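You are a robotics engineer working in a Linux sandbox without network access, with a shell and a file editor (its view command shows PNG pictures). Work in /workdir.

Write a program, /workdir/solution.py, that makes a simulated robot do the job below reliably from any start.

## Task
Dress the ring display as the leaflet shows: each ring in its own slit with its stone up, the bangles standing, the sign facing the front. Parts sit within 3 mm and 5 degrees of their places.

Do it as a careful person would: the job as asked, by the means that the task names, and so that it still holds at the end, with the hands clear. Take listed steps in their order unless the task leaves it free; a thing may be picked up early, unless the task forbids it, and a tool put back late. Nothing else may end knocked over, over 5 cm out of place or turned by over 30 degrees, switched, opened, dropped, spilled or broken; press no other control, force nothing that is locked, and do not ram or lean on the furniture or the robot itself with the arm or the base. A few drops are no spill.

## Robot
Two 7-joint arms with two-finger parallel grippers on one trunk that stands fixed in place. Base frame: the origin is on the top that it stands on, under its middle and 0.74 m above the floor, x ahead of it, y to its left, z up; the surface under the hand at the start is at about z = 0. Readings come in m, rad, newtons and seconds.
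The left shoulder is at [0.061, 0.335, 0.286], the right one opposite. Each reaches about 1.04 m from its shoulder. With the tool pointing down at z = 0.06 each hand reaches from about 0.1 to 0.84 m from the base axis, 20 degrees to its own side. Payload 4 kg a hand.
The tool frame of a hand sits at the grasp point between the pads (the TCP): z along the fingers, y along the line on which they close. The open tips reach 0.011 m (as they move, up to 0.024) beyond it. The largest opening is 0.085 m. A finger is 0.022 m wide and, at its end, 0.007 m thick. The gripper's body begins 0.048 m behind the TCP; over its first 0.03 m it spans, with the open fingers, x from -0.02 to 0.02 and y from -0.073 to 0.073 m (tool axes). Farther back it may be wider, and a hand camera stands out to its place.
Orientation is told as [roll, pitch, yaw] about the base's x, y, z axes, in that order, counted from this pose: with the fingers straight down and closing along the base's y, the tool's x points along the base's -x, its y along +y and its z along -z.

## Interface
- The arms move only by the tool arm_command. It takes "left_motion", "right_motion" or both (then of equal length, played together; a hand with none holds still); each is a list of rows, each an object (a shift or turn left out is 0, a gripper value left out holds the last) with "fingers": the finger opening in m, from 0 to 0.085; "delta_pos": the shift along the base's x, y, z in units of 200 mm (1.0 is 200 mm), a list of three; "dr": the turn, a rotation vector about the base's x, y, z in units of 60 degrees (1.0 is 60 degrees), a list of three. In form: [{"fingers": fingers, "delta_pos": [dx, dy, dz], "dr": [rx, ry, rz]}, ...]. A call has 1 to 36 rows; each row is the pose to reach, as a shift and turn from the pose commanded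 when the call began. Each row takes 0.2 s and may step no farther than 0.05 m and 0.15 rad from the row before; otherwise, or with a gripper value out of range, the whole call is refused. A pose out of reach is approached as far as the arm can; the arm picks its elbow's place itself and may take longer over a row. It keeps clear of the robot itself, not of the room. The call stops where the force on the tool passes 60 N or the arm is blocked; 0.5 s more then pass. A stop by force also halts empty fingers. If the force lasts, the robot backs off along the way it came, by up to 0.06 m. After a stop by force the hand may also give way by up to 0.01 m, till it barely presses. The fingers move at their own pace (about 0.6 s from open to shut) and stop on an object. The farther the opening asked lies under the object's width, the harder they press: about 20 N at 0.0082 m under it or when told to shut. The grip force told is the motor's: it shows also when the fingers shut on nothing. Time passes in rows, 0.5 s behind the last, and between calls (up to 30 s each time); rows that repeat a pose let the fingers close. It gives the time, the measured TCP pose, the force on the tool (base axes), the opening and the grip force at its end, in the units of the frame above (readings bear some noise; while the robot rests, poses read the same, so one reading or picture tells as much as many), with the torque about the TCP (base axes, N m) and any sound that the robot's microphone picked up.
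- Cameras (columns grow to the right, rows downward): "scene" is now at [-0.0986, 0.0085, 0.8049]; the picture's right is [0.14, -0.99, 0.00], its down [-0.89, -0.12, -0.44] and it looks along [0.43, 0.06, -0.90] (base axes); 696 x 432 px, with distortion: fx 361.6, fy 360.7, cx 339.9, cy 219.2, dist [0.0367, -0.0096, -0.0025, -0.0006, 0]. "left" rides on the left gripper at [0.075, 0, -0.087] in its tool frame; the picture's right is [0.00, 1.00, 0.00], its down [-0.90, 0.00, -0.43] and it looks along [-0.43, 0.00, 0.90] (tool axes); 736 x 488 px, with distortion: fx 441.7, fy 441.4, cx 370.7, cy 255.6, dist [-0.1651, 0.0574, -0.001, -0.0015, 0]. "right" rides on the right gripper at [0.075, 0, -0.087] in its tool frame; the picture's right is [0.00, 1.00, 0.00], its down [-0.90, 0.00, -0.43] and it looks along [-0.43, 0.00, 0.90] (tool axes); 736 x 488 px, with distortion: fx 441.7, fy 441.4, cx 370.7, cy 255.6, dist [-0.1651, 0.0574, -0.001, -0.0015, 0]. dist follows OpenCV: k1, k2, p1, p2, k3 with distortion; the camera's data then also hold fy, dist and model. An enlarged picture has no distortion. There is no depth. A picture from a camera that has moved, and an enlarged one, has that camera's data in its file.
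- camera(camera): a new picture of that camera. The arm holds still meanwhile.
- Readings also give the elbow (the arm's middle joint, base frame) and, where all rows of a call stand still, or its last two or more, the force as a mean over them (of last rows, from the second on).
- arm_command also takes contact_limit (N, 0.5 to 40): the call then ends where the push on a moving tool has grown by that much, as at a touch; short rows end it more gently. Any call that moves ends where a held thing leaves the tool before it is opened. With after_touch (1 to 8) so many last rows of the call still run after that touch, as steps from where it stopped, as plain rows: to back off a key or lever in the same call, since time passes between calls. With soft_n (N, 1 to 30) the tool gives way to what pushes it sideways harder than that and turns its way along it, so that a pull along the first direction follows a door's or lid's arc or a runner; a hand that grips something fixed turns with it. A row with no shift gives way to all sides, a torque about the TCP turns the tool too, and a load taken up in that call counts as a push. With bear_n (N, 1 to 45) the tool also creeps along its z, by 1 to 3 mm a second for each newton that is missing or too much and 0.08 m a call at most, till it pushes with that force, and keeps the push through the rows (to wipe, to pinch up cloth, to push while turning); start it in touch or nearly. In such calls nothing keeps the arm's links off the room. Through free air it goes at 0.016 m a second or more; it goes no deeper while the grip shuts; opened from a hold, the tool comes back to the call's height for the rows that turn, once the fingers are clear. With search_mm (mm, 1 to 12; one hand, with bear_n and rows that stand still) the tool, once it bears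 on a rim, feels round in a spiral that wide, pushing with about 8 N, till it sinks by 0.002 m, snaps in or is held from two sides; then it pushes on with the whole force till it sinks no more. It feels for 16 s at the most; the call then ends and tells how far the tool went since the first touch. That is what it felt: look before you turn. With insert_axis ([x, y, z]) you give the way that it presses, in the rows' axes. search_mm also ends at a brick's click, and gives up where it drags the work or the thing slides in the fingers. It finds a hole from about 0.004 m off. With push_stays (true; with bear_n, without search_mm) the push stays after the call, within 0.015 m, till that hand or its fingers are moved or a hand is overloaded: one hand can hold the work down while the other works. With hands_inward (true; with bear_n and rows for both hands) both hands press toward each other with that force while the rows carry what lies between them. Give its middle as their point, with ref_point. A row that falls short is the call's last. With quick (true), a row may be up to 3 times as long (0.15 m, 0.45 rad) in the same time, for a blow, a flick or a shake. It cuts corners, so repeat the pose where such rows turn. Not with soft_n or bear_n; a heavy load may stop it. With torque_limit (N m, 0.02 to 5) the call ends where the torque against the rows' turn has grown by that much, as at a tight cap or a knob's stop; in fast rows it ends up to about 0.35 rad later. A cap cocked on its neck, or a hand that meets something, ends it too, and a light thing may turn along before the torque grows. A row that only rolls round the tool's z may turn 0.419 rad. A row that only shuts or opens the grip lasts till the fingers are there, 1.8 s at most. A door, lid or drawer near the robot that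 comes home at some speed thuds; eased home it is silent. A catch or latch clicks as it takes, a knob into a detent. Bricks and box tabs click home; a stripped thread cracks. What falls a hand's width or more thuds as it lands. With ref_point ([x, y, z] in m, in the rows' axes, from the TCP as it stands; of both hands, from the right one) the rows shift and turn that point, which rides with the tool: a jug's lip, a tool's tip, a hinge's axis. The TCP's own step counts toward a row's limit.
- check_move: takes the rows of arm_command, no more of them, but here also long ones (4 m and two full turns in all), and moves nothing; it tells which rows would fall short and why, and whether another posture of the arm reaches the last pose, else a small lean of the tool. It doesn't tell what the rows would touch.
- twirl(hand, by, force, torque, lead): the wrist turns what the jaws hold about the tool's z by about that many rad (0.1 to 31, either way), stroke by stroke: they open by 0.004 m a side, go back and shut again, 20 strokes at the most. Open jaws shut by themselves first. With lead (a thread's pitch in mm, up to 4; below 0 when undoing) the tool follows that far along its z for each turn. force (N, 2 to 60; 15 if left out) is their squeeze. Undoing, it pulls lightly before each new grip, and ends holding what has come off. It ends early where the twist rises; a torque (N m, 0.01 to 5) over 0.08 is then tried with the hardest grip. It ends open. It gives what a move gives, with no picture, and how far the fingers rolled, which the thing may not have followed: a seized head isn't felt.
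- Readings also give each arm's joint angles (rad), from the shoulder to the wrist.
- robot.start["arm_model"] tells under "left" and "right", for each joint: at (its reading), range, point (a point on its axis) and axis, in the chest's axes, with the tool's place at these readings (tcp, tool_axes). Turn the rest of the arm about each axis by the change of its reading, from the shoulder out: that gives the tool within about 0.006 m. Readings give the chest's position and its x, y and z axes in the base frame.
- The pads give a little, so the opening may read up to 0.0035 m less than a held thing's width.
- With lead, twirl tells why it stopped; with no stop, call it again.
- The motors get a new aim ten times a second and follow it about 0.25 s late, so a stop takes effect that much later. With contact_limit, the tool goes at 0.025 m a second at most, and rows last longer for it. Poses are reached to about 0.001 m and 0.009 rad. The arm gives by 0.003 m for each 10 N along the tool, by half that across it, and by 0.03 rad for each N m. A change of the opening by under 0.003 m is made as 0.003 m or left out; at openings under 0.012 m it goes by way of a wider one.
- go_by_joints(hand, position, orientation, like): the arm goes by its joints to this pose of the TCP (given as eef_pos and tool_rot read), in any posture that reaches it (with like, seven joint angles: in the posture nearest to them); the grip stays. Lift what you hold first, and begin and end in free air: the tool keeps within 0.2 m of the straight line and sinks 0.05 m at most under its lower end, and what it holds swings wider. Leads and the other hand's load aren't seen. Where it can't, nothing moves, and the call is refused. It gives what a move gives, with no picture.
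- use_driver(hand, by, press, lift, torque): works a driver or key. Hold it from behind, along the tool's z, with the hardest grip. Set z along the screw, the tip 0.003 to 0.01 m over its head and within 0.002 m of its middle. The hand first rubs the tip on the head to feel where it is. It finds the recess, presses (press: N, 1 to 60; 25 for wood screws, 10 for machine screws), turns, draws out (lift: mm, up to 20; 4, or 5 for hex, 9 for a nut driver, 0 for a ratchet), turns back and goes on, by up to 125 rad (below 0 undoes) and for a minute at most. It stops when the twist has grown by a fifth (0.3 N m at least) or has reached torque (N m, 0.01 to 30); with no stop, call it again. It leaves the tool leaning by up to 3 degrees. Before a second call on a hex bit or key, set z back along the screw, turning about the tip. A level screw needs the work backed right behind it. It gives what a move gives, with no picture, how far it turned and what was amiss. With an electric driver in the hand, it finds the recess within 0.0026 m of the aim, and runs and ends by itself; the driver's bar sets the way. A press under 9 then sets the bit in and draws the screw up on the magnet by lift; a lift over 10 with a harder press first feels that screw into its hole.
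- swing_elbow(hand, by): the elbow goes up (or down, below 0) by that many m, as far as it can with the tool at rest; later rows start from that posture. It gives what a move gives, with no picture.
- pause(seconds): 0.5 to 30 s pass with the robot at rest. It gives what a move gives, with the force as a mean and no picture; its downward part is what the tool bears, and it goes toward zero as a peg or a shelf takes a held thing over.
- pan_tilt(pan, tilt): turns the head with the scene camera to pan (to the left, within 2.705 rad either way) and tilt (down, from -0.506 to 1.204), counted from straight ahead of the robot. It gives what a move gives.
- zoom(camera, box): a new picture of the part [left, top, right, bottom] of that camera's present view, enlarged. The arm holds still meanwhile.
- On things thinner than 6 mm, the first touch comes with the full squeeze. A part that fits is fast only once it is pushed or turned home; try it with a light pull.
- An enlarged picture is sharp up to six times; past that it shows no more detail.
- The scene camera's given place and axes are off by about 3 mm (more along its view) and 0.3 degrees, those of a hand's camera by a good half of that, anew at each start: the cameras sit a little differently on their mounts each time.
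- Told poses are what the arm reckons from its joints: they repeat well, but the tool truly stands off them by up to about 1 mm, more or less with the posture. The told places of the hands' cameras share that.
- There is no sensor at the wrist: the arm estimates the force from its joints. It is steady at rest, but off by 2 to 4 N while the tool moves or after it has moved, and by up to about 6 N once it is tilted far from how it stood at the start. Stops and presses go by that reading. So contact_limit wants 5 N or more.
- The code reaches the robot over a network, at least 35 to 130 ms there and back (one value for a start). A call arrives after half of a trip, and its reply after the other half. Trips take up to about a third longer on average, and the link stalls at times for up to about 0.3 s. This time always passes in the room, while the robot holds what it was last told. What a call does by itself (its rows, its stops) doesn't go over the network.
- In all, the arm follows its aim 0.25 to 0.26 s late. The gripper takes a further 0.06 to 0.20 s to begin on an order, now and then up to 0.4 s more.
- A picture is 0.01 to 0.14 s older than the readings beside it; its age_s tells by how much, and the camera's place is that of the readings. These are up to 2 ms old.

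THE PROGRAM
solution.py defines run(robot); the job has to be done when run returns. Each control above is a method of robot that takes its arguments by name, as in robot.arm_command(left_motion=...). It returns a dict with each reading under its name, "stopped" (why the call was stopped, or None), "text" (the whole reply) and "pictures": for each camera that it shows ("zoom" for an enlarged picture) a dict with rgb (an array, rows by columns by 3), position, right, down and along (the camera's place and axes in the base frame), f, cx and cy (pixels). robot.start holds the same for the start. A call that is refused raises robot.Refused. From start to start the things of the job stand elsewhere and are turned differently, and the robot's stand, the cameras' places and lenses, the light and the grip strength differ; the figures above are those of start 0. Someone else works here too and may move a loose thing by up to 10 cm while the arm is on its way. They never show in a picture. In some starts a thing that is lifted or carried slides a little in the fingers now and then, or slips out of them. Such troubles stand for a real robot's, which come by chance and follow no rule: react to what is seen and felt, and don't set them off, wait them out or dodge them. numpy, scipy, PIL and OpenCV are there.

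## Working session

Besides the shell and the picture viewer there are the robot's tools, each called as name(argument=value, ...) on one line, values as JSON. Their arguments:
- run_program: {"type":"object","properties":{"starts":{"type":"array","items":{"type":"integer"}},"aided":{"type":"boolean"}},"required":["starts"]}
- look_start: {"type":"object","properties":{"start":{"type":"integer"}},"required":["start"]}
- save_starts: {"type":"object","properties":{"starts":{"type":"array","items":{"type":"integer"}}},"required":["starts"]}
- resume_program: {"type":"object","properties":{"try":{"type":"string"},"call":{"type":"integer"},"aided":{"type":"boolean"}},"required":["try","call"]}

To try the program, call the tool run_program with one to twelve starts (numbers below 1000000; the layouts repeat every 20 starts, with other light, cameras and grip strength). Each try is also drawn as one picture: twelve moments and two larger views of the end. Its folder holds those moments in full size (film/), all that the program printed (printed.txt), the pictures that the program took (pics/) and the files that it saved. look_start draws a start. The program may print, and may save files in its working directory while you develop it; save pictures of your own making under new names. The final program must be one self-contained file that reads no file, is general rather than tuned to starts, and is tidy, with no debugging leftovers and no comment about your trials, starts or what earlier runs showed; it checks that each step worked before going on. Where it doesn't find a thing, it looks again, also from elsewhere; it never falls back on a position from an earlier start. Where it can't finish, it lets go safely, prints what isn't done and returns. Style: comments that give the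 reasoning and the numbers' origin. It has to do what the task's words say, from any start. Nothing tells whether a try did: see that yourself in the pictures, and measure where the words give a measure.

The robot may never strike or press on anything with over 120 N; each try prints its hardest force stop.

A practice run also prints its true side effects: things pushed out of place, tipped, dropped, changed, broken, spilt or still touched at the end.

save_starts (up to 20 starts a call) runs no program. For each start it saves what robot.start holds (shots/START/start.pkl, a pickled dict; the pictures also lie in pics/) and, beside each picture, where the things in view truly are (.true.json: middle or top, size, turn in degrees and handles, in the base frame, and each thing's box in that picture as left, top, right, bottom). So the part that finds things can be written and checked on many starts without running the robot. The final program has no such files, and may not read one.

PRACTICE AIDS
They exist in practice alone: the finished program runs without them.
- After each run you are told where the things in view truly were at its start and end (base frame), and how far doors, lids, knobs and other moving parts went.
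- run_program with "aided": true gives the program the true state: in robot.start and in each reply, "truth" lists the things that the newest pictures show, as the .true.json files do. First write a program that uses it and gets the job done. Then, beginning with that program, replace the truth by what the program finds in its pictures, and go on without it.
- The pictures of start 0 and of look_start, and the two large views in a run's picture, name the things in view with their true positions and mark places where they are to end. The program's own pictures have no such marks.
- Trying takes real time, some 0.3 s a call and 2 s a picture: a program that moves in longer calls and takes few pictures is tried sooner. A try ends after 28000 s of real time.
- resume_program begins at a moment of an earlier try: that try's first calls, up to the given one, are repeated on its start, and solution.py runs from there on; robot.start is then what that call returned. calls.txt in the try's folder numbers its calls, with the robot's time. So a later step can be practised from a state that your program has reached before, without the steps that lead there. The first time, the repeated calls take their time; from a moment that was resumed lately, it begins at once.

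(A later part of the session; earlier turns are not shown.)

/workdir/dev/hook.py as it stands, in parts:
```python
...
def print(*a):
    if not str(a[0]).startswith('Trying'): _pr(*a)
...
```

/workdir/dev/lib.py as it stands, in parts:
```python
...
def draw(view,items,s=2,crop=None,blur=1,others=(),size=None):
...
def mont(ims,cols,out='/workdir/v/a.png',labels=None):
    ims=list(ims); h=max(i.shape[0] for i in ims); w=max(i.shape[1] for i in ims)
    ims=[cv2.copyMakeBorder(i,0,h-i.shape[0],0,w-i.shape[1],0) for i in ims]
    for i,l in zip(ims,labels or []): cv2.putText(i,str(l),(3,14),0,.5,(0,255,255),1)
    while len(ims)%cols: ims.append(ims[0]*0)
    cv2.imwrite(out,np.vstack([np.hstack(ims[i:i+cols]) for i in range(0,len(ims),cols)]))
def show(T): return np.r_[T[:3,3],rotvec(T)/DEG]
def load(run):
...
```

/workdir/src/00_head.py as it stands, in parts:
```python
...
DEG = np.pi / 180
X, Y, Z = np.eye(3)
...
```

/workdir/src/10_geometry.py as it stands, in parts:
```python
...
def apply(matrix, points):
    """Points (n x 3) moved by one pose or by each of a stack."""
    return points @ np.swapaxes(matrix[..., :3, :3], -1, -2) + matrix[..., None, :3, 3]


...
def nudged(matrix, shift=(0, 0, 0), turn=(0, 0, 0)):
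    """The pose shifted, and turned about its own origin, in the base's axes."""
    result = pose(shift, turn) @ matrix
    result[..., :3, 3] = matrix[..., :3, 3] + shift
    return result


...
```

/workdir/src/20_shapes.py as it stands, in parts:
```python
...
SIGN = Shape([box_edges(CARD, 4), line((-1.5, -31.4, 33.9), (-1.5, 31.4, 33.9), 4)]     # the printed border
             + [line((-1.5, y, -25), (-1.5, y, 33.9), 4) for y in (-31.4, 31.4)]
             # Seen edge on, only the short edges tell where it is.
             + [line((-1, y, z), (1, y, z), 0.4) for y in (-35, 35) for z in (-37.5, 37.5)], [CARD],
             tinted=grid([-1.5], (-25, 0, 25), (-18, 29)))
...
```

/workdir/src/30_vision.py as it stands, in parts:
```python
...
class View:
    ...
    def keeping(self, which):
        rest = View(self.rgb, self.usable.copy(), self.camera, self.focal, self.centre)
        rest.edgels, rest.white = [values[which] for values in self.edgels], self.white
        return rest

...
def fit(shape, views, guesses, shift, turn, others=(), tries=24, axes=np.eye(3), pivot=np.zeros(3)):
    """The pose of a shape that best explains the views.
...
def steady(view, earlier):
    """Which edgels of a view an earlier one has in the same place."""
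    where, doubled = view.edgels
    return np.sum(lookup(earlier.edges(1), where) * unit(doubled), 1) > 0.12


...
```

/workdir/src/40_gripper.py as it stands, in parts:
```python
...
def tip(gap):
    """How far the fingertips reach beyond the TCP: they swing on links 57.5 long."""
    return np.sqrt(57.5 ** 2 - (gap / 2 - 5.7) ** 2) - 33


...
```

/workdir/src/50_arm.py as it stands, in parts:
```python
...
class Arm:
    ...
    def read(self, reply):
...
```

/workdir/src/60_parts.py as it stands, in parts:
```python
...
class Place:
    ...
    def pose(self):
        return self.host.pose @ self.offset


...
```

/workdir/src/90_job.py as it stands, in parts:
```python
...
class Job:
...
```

```bash
cd /workdir/dev; cat > rv.py <<'E'
from lib import *
# rebuild arm and views at a call from the log and the states
_C={}
def rebuild(run,call):
    if run not in _C: _C[run]=(load(run),pickle.load(open(f'/workdir/runs/{run}/states.pkl','rb'))[1])
    L,S=_C[run]; st=S[max(c for c in S if c<call)]; side=L[call][1]['camera']; k=side=='right'
    rb=types.SimpleNamespace(start=L[0][2]); J=Job(rb); T=J.table
    for t,d in zip([T.stand,T.leaflet,T.basket]+T.parts,st['things']): vars(t).update(d)
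    for a,d in zip(J.arms,st['arms']):
        vars(a).update(d); a.load=None if d['load'] is None else T.parts[d['load']]; a.read(L[call-1][2])
    arm=J.arms[k]
    def view(c):
        arm.read(L[c-1][2]); return arm.view(L[c][2]['pictures'][side])
    return J,arm,view,L
E
python3 - <<'E'
from rv import *
ims=[]
for run,c in (('026_start58',576),('026_start58',586),('026_start59',497),('025_start44',562)):
    J,arm,view,L=rebuild(run,c); e=view(c-3); v=view(c); vs=v.keeping(steady(v,e)); p=arm.load; P=p.pose.copy(); axes=arm.pose[:3,:3]
    pivot=apply(inv(arm.hold),(tip(arm.gap)-3)*Z[None])[0]; best=[]
    for dz in (-3,0,3,6,9,12,15):
        f=fit(SIGN,[vs],nudged(P,-dz*Z),(.5,.3,1),np.array([.4,1,1])*DEG,(),24,axes,pivot); print(run,c,dz,'q%.2f c%.2f s%.3f'%(f.quality,f.coverage,f.score),show(inv(P)@f.pose)); best.append(f)
    ims+=[draw(vs,[(SIGN,best[i].pose)],crop=10) for i in (1,4)]
mont(ims,4)
E
```

```text
026_start58 576 -3 q0.43 c0.36 s0.039 [0.14 0.46 2.88 0.46 0.32 0.54]
026_start58 576 0 q0.44 c0.37 s0.045 [ 0.11  0.44 -0.22  0.3   0.34  0.56]
026_start58 576 3 q0.49 c0.35 s0.050 [ 0.04  1.18 -3.57  1.31  0.35  0.56]
026_start58 576 6 q0.48 c0.38 s0.059 [ 0.06  0.86 -6.43  0.75  0.38  0.58]
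026_start58 576 9 q0.57 c0.38 s0.090 [ 0.05  0.69 -9.46 -0.11  0.4   0.54]
026_start58 576 12 q0.54 c0.39 s0.086 [  0.03   0.12 -11.67   0.15   0.44   0.55]
026_start58 576 15 q0.53 c0.39 s0.072 [ -0.02  -0.41 -13.79   0.43   0.48   0.58]
026_start58 586 -3 q0.52 c0.36 s0.078 [ 0.23  0.05  2.81  0.06 -0.34  0.17]
026_start58 586 0 q0.50 c0.37 s0.071 [ 0.22  0.17 -0.26  0.17 -0.33  0.15]
026_start58 586 3 q0.50 c0.38 s0.071 [ 0.24  0.05 -3.23 -0.09 -0.35  0.13]
026_start58 586 6 q0.53 c0.38 s0.077 [ 0.24  0.05 -6.82 -1.02 -0.34  0.08]
026_start58 586 9 q0.55 c0.37 s0.088 [ 0.22 -0.19 -8.42 -0.6  -0.32  0.06]
026_start58 586 12 q0.50 c0.39 s0.072 [  0.23   0.07 -11.34   0.96  -0.3    0.04]
026_start58 586 15 q0.44 c0.39 s0.051 [  0.24   0.12 -14.97   0.06  -0.25   0.04]
026_start59 497 -3 q0.75 c0.35 s0.136 [-0.24 -0.32  0.55 -0.12 -0.08  0.22]
026_start59 497 0 q0.76 c0.34 s0.155 [-0.24 -0.22  0.33 -0.13 -0.08  0.22]
026_start59 497 3 q0.72 c0.34 s0.132 [-0.25  0.41 -1.72 -0.41 -0.07  0.2 ]
026_start59 497 6 q0.63 c0.37 s0.113 [-0.3   0.59 -5.55  1.11 -0.11  0.32]
026_start59 497 9 q0.63 c0.35 s0.103 [-0.23  0.96 -8.27  1.68 -0.07  0.18]
026_start59 497 12 q0.62 c0.34 s0.087 [ -0.22   1.35 -11.12   2.27  -0.05   0.17]
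026_start59 497 15 q0.62 c0.35 s0.077 [ -0.23   1.72 -13.88   2.82  -0.06   0.17]
025_start44 562 -3 q0.53 c0.33 s0.068 [ 0.3  -0.04  2.54 -0.79 -0.11  0.73]
025_start44 562 0 q0.59 c0.33 s0.087 [ 0.08 -0.83 -0.34 -0.35 -0.14  0.21]
025_start44 562 3 q0.59 c0.33 s0.069 [ 0.08 -0.95 -0.53 -0.37 -0.13  0.23]
025_start44 562 6 q0.45 c0.34 s0.034 [ 0.19 -1.21 -5.23 -1.91 -0.16  0.35]
025_start44 562 9 q0.40 c0.35 s0.031 [ 0.35  0.06 -8.85  0.   -0.12  0.79]
025_start44 562 12 q0.39 c0.34 s0.026 [  0.41   0.01 -11.83  -0.07  -0.27   0.71]
025_start44 562 15 q0.38 c0.35 s0.021 [  0.41   0.03 -14.78  -0.01  -0.29   0.68]
```

View /workdir/v/a.png

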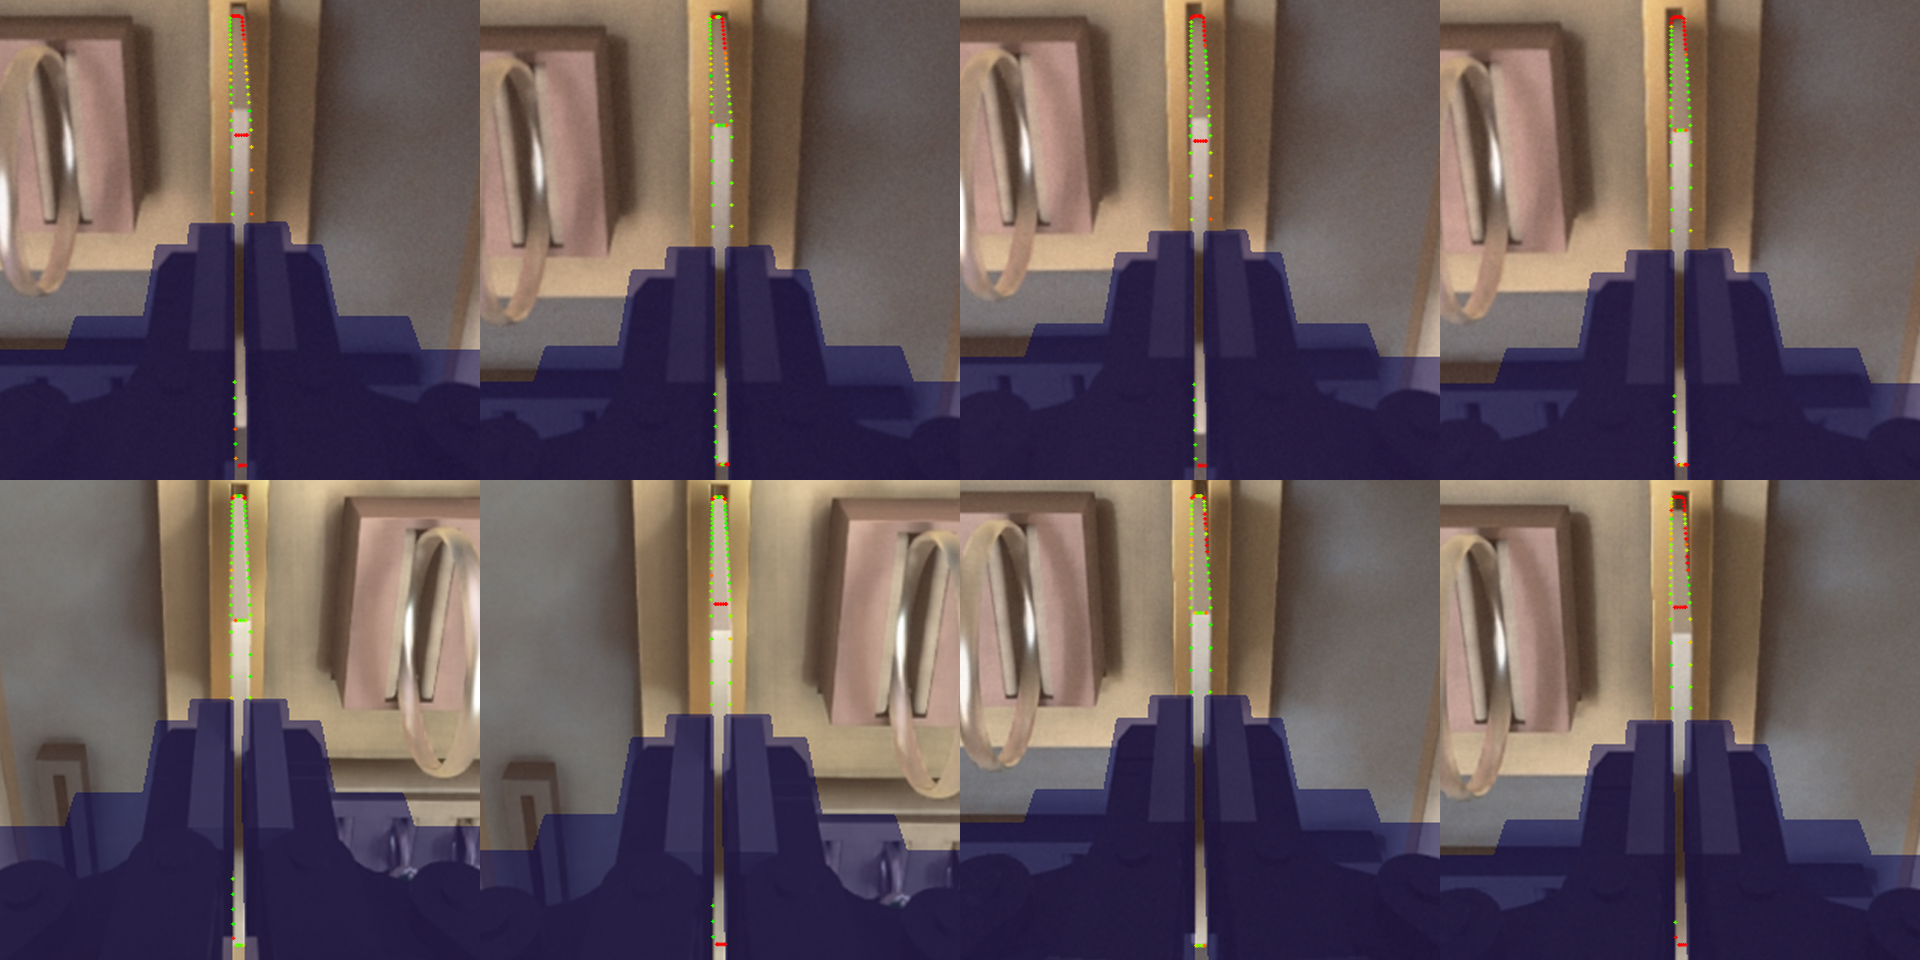

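```bash
cd /workdir; wc -l src/*; cat src/90_job.py
```

```text
    28 src/00_head.py
   121 src/10_geometry.py
   153 src/20_shapes.py
   352 src/30_vision.py
    56 src/40_gripper.py
   256 src/50_arm.py
   233 src/60_parts.py
   204 src/70_table.py
   135 src/80_planner.py
   400 src/90_job.py
  1938 total
# ---------------------------------------------------------------- the job

TALLEST = 85    # the top of the sign
TOUCH = 6       # N; the force reading wanders by up to 4 while the tool moves
PATIENCE = 12   # tries at one part before the others get their turn
ROUNDS = 2      # of such tries, before it is given up
# The slots leave about 0.6 mm a side, so a part that misses is tried again that much aside.
ASIDE = ((0, 0), (0, 0), (0.6, 0), (-0.6, 0), (0, 0.7), (0, -0.7))


class Job:
    def __init__(self, robot):
        self.table = Table(robot)
        self.arms = [Arm(robot, side) for side in ("left", "right")]
        self.planner = Planner(self.table, self.arms)
        self.fumbles = 0    # steps that have not rid the fingers of what they hold

    # ---- getting about

    def other(self, arm):
        return self.arms[arm is self.arms[0]]

    def obstacles(self, arm, without=None):
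        other = self.other(arm)
        return np.vstack([self.table.obstacles(without or arm.load), placed_boxes(other.pose, hand_boxes(other.gap))])

    def travel(self, arm, *goals):
        """Go to the first of the goals to which there is a way."""
        if arm.parked:
            arm.go_by_joints(READY)
        for goal in goals:
            poses = arm.route(goal, self.obstacles(arm))
            if poses is not None:
                return arm.journey(poses)
            arm.failed.append(goal)
        if arm.aim[2, 3] < 200:
            # Backing out gives the next try more room to start from.
            arm.go(arm.aim @ pose(-25 * Z), 10, 2 * TOUCH)
        raise Trouble(f"no way for the {arm.side} arm")

    def park(self, arm):
        if not arm.parked:
            ready = arm.station(READY)
            self.travel(arm, ready, nudged(ready, (-40, 0, 20)), nudged(ready, (0, ready[1, 3], 20)))
            arm.go_by_joints(PARKED)

    def calibrate(self, arm):
        """Before an arm's first work its camera is checked against its fingers and the deck."""
        self.park(self.other(arm))
        arm.fingers(OPEN)
        self.travel(arm, *[self.table.stand.pose @ pose((x, 0, z), turn * Z) @ DOWN
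                           for turn in (np.pi, 0) for x, z in ((-10, 75), (30, 110))])
        for gap in (OPEN, 60, 40):
            arm.fingers(gap)
            picture = arm.picture()
            if arm.calibrate(picture):
                break
        view = arm.view(picture)
        if not self.anchor(arm, view, 5):
            arm.go(nudged(arm.aim, (10, 10, 10)))
            raise Trouble(f"the {arm.side} camera does not make out the deck")
        arm.white = self.table.deck_colour(view)

    # ---- seeing

    def hiding(self, arm, part):
        """What may hide some of a part from an arm's camera."""
        other = self.other(arm)
        hand = [] if other.parked else [Thing("hand", Shape([BAND], finger_boxes(other.gap)), other.pose)]
        return self.table.near(part.pose[:3, 3], part) + hand

    def anchor(self, arm, view, slack=1.2):
        """Bring the view and the arm's readings into agreement with the stand, if enough of it shows."""
        stand = self.table.stand
        others = [part for part in self.table.parts if part.pose is not None and apart(part.pose, arm.pose)[0] < 250]
        found = fit(STAND, [view], stand.pose, slack, 0.25 * DEG, others, tries=int(10 * slack))
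        if found.quality < 0.45 or found.coverage < 0.08:
            return False
        correction = stand.pose @ inv(found.pose)
        view.camera = correction @ view.camera
        arm.shift((correction @ arm.pose - arm.pose)[:3, 3])
        return True

    def look(self, arm):
        view = arm.look()
        self.anchor(arm, view)
        return view

    def see(self, arm, part, views, shift, turn, final=True):
        """Measure a part in an arm's views. If it is not there and the look is final, it is lost."""
        def merit(found):
            return found.score + sum(TINT / 3 * part.match(view, found.pose) for view in views)

        others, kind = self.hiding(arm, part), part.kind
        fits = [fit(part.shape, views, part.pose, shift, turn, others, 60)]
        # A seat or the ground fixes a part better than a picture can, unless the picture speaks against that.
        seats = [seat.pose for seat in self.table.seats(part) if apart(seat.pose, part.pose)[0] < 7]
        if seats:
            rolled = [fit(part.shape, views, guess, kind.play[:3], np.array(kind.play[3:]) * DEG,
                          others, 12, seats[0][:3, :3]) for guess in part.seated(seats[0])]
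            fits.append(max(rolled, key=merit))
        elif part not in self.held():
            lying = self.table.lying(part, fits[0].pose)
            distance, angle = apart(lying, fits[0].pose)
            if distance < 4 and angle < 15 * DEG:
                fits.append(fit(part.shape, views, lying, (2, 2, 0.4), np.array([0.7, 0.7, 4]) * DEG, others))
        found = fits[-1] if merit(fits[-1]) > merit(fits[0]) - 0.03 * len(views) else fits[0]
        if seats:
            # The hand's shadow shifts all colours, so the part need only look more like itself than like its fellows.
            likes = {other: max(other.match(view, found.pose) for view in views)
                     for other in self.table.parts if other.shape is part.shape}
            mistaken = likes[part] < 0.5 * max(likes.values())
        else:
            mistaken = found.evenness < 0.3
        if mistaken or found.quality < kind.least or found.coverage < 0.15:
            if final and part not in self.held():
                part.missed.append(part.pose[:3, 3])
                part.lose()
            raise Trouble(f"the {part.name} is not where it was")
        part.settle(found.pose)

    def see_host(self, arm, host, view):
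        """A host has some play in its own place, and is pushed about by what goes into it."""
        if host is not self.table.stand:
            found = fit(host.shape, [view], host.pose, (0.6, 0.6, 0.02), np.array([0.02, 0.02, 0.7]) * DEG,
                        self.hiding(arm, host))
            if found.coverage > 0.1 and found.quality > 0.8 * host.kind.least:
                host.pose = found.pose
            elif found.coverage > 0.3:
                host.lose()
                raise Trouble(f"the {host.name} is not where it was")

    def see_load(self, arm, view):
        """Measure how the part lies in the fingers. They fix it sideways, but it can slide and swing."""
        part, axes = arm.load, arm.pose[:3, :3]
        if part.kind is BANGLES and arm.gap < 10:
            return  # Edge on it shows too little; and being round, it finds its own way into the slot.
        pivot = apply(inv(arm.hold), (tip(arm.gap) - 3) * Z[None])[0]

        def near(guesses, slide, tilt, tries):
            return fit(part.shape, [view], guesses, (slide, 0.3, slide), np.array([part.kind.askew, tilt, 2]) * DEG,
                       (), tries, axes, pivot)

        close, wide = near(part.pose, 1, 2, 24), near(part.pose, 5, 10, 90)
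        found = wide if wide.score > close.score + 0.04 else close
        if found.quality < part.kind.least:
            slid = [nudged(part.pose @ pose(pivot), axes @ (x, 0, 3), axes @ Y * tilt * DEG) @ pose(-pivot)
                    for x in np.array([-0.4, 0, 0.4]) * part.shape.radius for tilt in range(-60, 61, 20)]
            found = max(found, near(slid, 5, 10, 126), key=lambda one: one.score)
        if found.quality < 0.8 * part.kind.least:
            raise Trouble(f"the {part.name} is not to be seen between the fingers")
        arm.hold, part.pose = inv(arm.pose) @ found.pose, found.pose

    def bring(self, arm, at):
        """Carry the load to a pose and measure it there. Returns the view."""
        tool = at @ inv(arm.hold)
        self.travel(arm, tool @ pose((0, 5, -10)))
        earlier = arm.look()
        arm.go(tool, 5, TOUCH)
        view = self.look(arm)
        # What has kept its place in the picture moves with the hand.
        self.see_load(arm, view.keeping(steady(view, earlier)))
        return view

    def survey(self):
        for arm in self.arms:
            self.park(arm)
        self.table.survey()

    def find(self, part):
        """Survey the table; if the part does not show, go over the table with a hand's camera."""
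        self.survey()
        last = HUB if part.last is None else part.last[:2, 3]
        spots = sorted(grid((220, 400), range(-450, 451, 180), [0])[:, :2], key=lambda spot: norm(spot - last))
        for spot in [last] + spots:
            if part.pose is None:
                self.search_from(*spot)
        if part.pose is None:
            part.tries += PATIENCE - 2
            raise Trouble(f"the {part.name} is not to be found")

    def hover(self, x, y, z):
        """Bring the hand that gets there best to a point, for a look. Returns its arm, or None."""
        tools = pose((x, y, z), np.arange(8)[:, None] * np.pi / 4 * Z) @ DOWN
        costs = np.array([arm.effort(tools) + 2 * arm.parked for arm in self.arms])
        costs[:, hand_room(tools, OPEN, self.table.obstacles()) < 5] = np.inf
        if np.isinf(costs).all():
            return None
        which, tool = np.unravel_index(costs.argmin(), costs.shape)
        arm = self.arms[which]
        self.park(self.other(arm))
        arm.fingers(OPEN)
        self.travel(arm, tools[tool])
        return arm

    def search_from(self, x, y):
        with suppress(Trouble):
            if arm := self.hover(x, y, 170):
                self.table.search(overhead([self.look(arm)], (x - 220, y - 220, x + 220, y + 220), 20, 0.7))

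    def inspect(self, part):
        """Measure a part from two sides, without taking it."""
        if arm := self.hover(*part.pose[:2, 3], TALLEST + 35):
            views = [self.look(arm)]
            self.travel(arm, *nudged(arm.aim, np.outer((35, -35), Y)))
            self.see(arm, part, views + [self.look(arm)], 3, 12 * DEG)

    # ---- handling

    def check_room(self, arm, part, tool, gap):
        if hand_room(tool[None], gap, self.obstacles(arm, part))[0] < 0.3 - part.daring or arm.posture(tool[None])[0] < -8:
            arm.failed.append(tool)
            raise Trouble(f"no room or no reach for the hand at the {part.name}")

    def approach(self, arm, part, grip):
        """Come up to the part in two steps, measuring it at each. Returns the tool's pose
        for the grip, or None if the part turns out to sit in its place."""
        gap = opening(part.pose @ grip.tool, grip.width, self.obstacles(arm, part))
        # How far the tool has to stand back for the fingertips to be clear of the part.
        outline = np.vstack([corners(solid) for solid in part.shape.solids])
        clear = min(tip(gap) - apply(inv(grip.tool), outline)[:, 2].min(), 25) + 5
        # The first look is from above all that stands on the table, in case the part is not as
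        # it seemed, and from one side, since a bangle or the sign shows only its edge from the grip.
        tool = part.pose @ grip.tool @ pose(-(clear + 20) * Z)
        tool = nudged(tool, max(TALLEST + tip(gap) + 15 - tool[2, 3], 0) * Z)
        looks = tool @ pose(np.outer((30, -30, 0), Y))
        self.travel(arm, *looks[np.argsort(arm.effort(looks) + (0, 0, 3))])
        arm.fingers(gap)
        views = [self.look(arm)]
        self.see(arm, part, views, 3, 7 * DEG)
        if not part.done:
            self.travel(arm, self.reach_for(arm, part, grip, gap) @ pose(-clear * Z))
            self.see(arm, part, views + [arm.look()], 1, 3 * DEG)
        return None if part.done else self.reach_for(arm, part, grip, gap)

    def reach_for(self, arm, part, grip, gap):
        """The tool's pose for a grip on the part as it was seen last, if that grip still suits."""
        grip = self.table.suited(part, grip)
        tool = part.pose @ grip.tool
        if apart(tool, arm.aim)[1] > 20 * DEG or np.isinf(grip.cost):
            raise Trouble(f"the {part.name} lies otherwise than it seemed to")
        self.check_room(arm, part, tool, gap)
        return tool

    def give_up_grip(self, arm, tool, why):
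        arm.failed.append(tool)
        arm.go(arm.aim @ pose(-25 * Z), 10)
        raise Trouble(why)

    def grasp(self, arm, part, grip, tool):
        gap = arm.gap
        # The fingertips swing forward as they shut.
        swing_out = tip(grip.width) - tip(gap)
        touched = arm.go(tool @ pose((swing_out + 2.5) * grip.flat * Z), 2, TOUCH)
        if touched and (inv(arm.pose) @ tool)[2, 3] > 1.5:
            self.give_up_grip(arm, tool, f"the fingers met something on their way to the {part.name}")
        if touched or grip.flat:
            arm.go(arm.aim @ pose(((inv(arm.aim) @ arm.pose)[2, 3] - swing_out - 0.5) * Z))
        else:
            arm.trim(tool, TOUCH)
            if apart(tool, arm.pose)[0] > 1.8 + 0.3 * part.tries:
                self.give_up_grip(arm, tool, f"the hand does not get to the {part.name}")
        arm.fingers(0)
        if not max(grip.width - 3.5, 0.8) < arm.gap < grip.width + 2:
            arm.fingers(gap)
            self.give_up_grip(arm, tool, f"the fingers did not shut on the {part.name} as they should")
        # The fingers centre the part and square it to themselves.
        hold, meant = inv(arm.pose) @ part.pose, inv(tool) @ part.pose
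        arm.hold = nudged(hold, (meant - hold)[1, 3] * Y, swing(hold[:3, :3] @ meant[1, :3], Y))
        arm.load, arm.shut_at, part.daring = part, arm.gap, 0

    def take(self, part, plan):
        """Take the part and lift it: slowly out of its slot, then above whatever may lie about."""
        arm = plan.arm
        self.park(self.other(arm))
        tool = self.approach(arm, part, plan.grip)
        if tool is not None:
            self.grasp(arm, part, plan.grip, tool)
            part.tries += 1
            lowest = apply(part.pose, corners(part.shape.bounds))[:, 2].min()
            arm.go(nudged(arm.aim, 14 * Z), 4)
            arm.go(nudged(arm.aim, max(30 - lowest, 8) * Z), 15)

    def release(self, arm):
        """Open by the least step first: while the part settles, the fingers keep it from toppling."""
        gap = opening(arm.pose, arm.gap + 1, self.obstacles(arm))
        arm.load = None
        arm.fingers(*[arm.gap + 3.4] * 5, max(gap, 13))
        arm.go(arm.aim @ pose(-30 * Z), 10)

    def put(self, plan):
        """Bring the load into the place, let it go and see how it sits."""
        arm, part, place = plan.arm, plan.arm.load, plan.place
        turn = inv(nudged(place.pose, place.drop * Z)) @ plan.goal

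        def above(height):
            return nudged(place.pose @ turn, (*ASIDE[self.fumbles], height))

        view = self.bring(arm, above(place.depth + 12))
        self.see_host(arm, place.host, view)
        distance, angle = apart(above(place.depth + 12), part.pose)
        if distance > 5 or angle > 7 * DEG:
            raise Trouble(f"the {part.name} has slid in the fingers")
        gap = arm.gap
        self.check_room(arm, part, above(place.drop) @ inv(arm.hold), gap + 4)
        arm.go(above(place.depth + 4) @ inv(arm.hold), 5)
        arm.go(above(place.drop or -3) @ inv(arm.hold), 1.5, TOUCH)
        # Halfway in, a part is sure to be in its slot. A ring that slides changes the opening.
        slid = part.sort == "ring" and abs(arm.gap - gap) > 0.15
        if slid or part.pose[2, 3] > above(max(place.drop + place.depth, 5) / 2)[2, 3]:
            arm.go(above(place.depth + 12) @ inv(arm.hold), 5)
            raise Trouble(f"the {part.name} did not go in")
        self.release(arm)
        part.pose = nudged(part.pose, -place.drop * Z)
        view = self.look(arm)
        self.see_host(arm, place.host, view)
        self.see(arm, part, [view], 1.2, 3 * DEG, final=False)

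    def hand_over(self, plan):
        giver, taker, part = plan.arm, self.other(plan.arm), plan.arm.load
        self.bring(giver, plan.goal)
        self.grasp(taker, part, plan.next_grip, self.approach(taker, part, plan.next_grip))
        self.release(giver)
        self.park(giver)

    def set_down(self, arm):
        """Lower the load, however it hangs, onto open felt until it touches, and let it go."""
        part = arm.load
        with suppress(Trouble):
            self.park(self.other(arm))
            self.travel(arm, *[nudged(arm.aim, spot + (part.shape.radius + 15) * Z - part.pose[:3, 3], turn * DEG * Z)
                               for turn in (0, 40, -40) for spot in self.planner.open_spots(part)])
        with suppress(Trouble):
            arm.go(nudged(arm.aim, -part.pose[2, 3] * Z), 3, TOUCH)
        if arm.load:
            self.release(arm)
        part.lose()

    # ---- the whole

    def held(self):
        return [arm.load for arm in self.arms if arm.load]

    def next_part(self):
        """The part in hand, else the first of the leaflet's that can be got on with."""
        waiting = [part for part in self.table.parts if not part.done and part.tries < ROUNDS * PATIENCE
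                   and (part.pose is None or self.table.ready(part))]
        return min(self.held() or waiting, key=lambda part: part.tries // PATIENCE, default=None)

    def step(self, part):
        """Do the next thing for a part, from whatever state it is in."""
        holders = [arm for arm in self.arms if arm.load is part]
        plan = None if part.pose is None else self.planner.plan(part)
        if holders and (not plan or self.fumbles >= len(ASIDE)):
            self.set_down(holders[0])
        elif holders:
            self.park(self.other(plan.arm))
            (self.put if plan.place else self.hand_over)(plan)
        elif plan:
            self.take(part, plan)
        elif part.pose is None:
            self.find(part)
        else:
            self.inspect(part)
            part.daring = min(part.daring + 0.8, 3)
            raise Trouble(f"no room for the fingers at the {part.name}")

    def work(self):
        while part := self.next_part():
            was_held = bool(self.held())
            try:
                self.step(part)
            except Trouble as trouble:
                print(f"Trying again: {trouble}.")
                part.tries += 1
            self.fumbles = self.fumbles + 1 if was_held and self.held() else 0

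    def insist(self, action, *arguments):
        """Try an action a few times over. Returns whether it worked."""
        for _ in range(4):
            try:
                action(*arguments)
                return True
            except Trouble as trouble:
                print(f"Trying again: {trouble}.")
        return False

    def run(self):
        if self.insist(self.survey) and all(self.insist(self.calibrate, arm) for arm in self.arms):
            # A survey with the hands clear tells whether everything has stayed where it was put.
            for _ in range(4):
                self.work()
                if self.insist(self.survey) and not self.next_part():
                    break
        undone = [part.name for part in self.table.parts if not part.done]
        print(f"Not done: {', '.join(undone)}." if undone else "The display is dressed.")


def run(robot):
    Job(robot).run()
```

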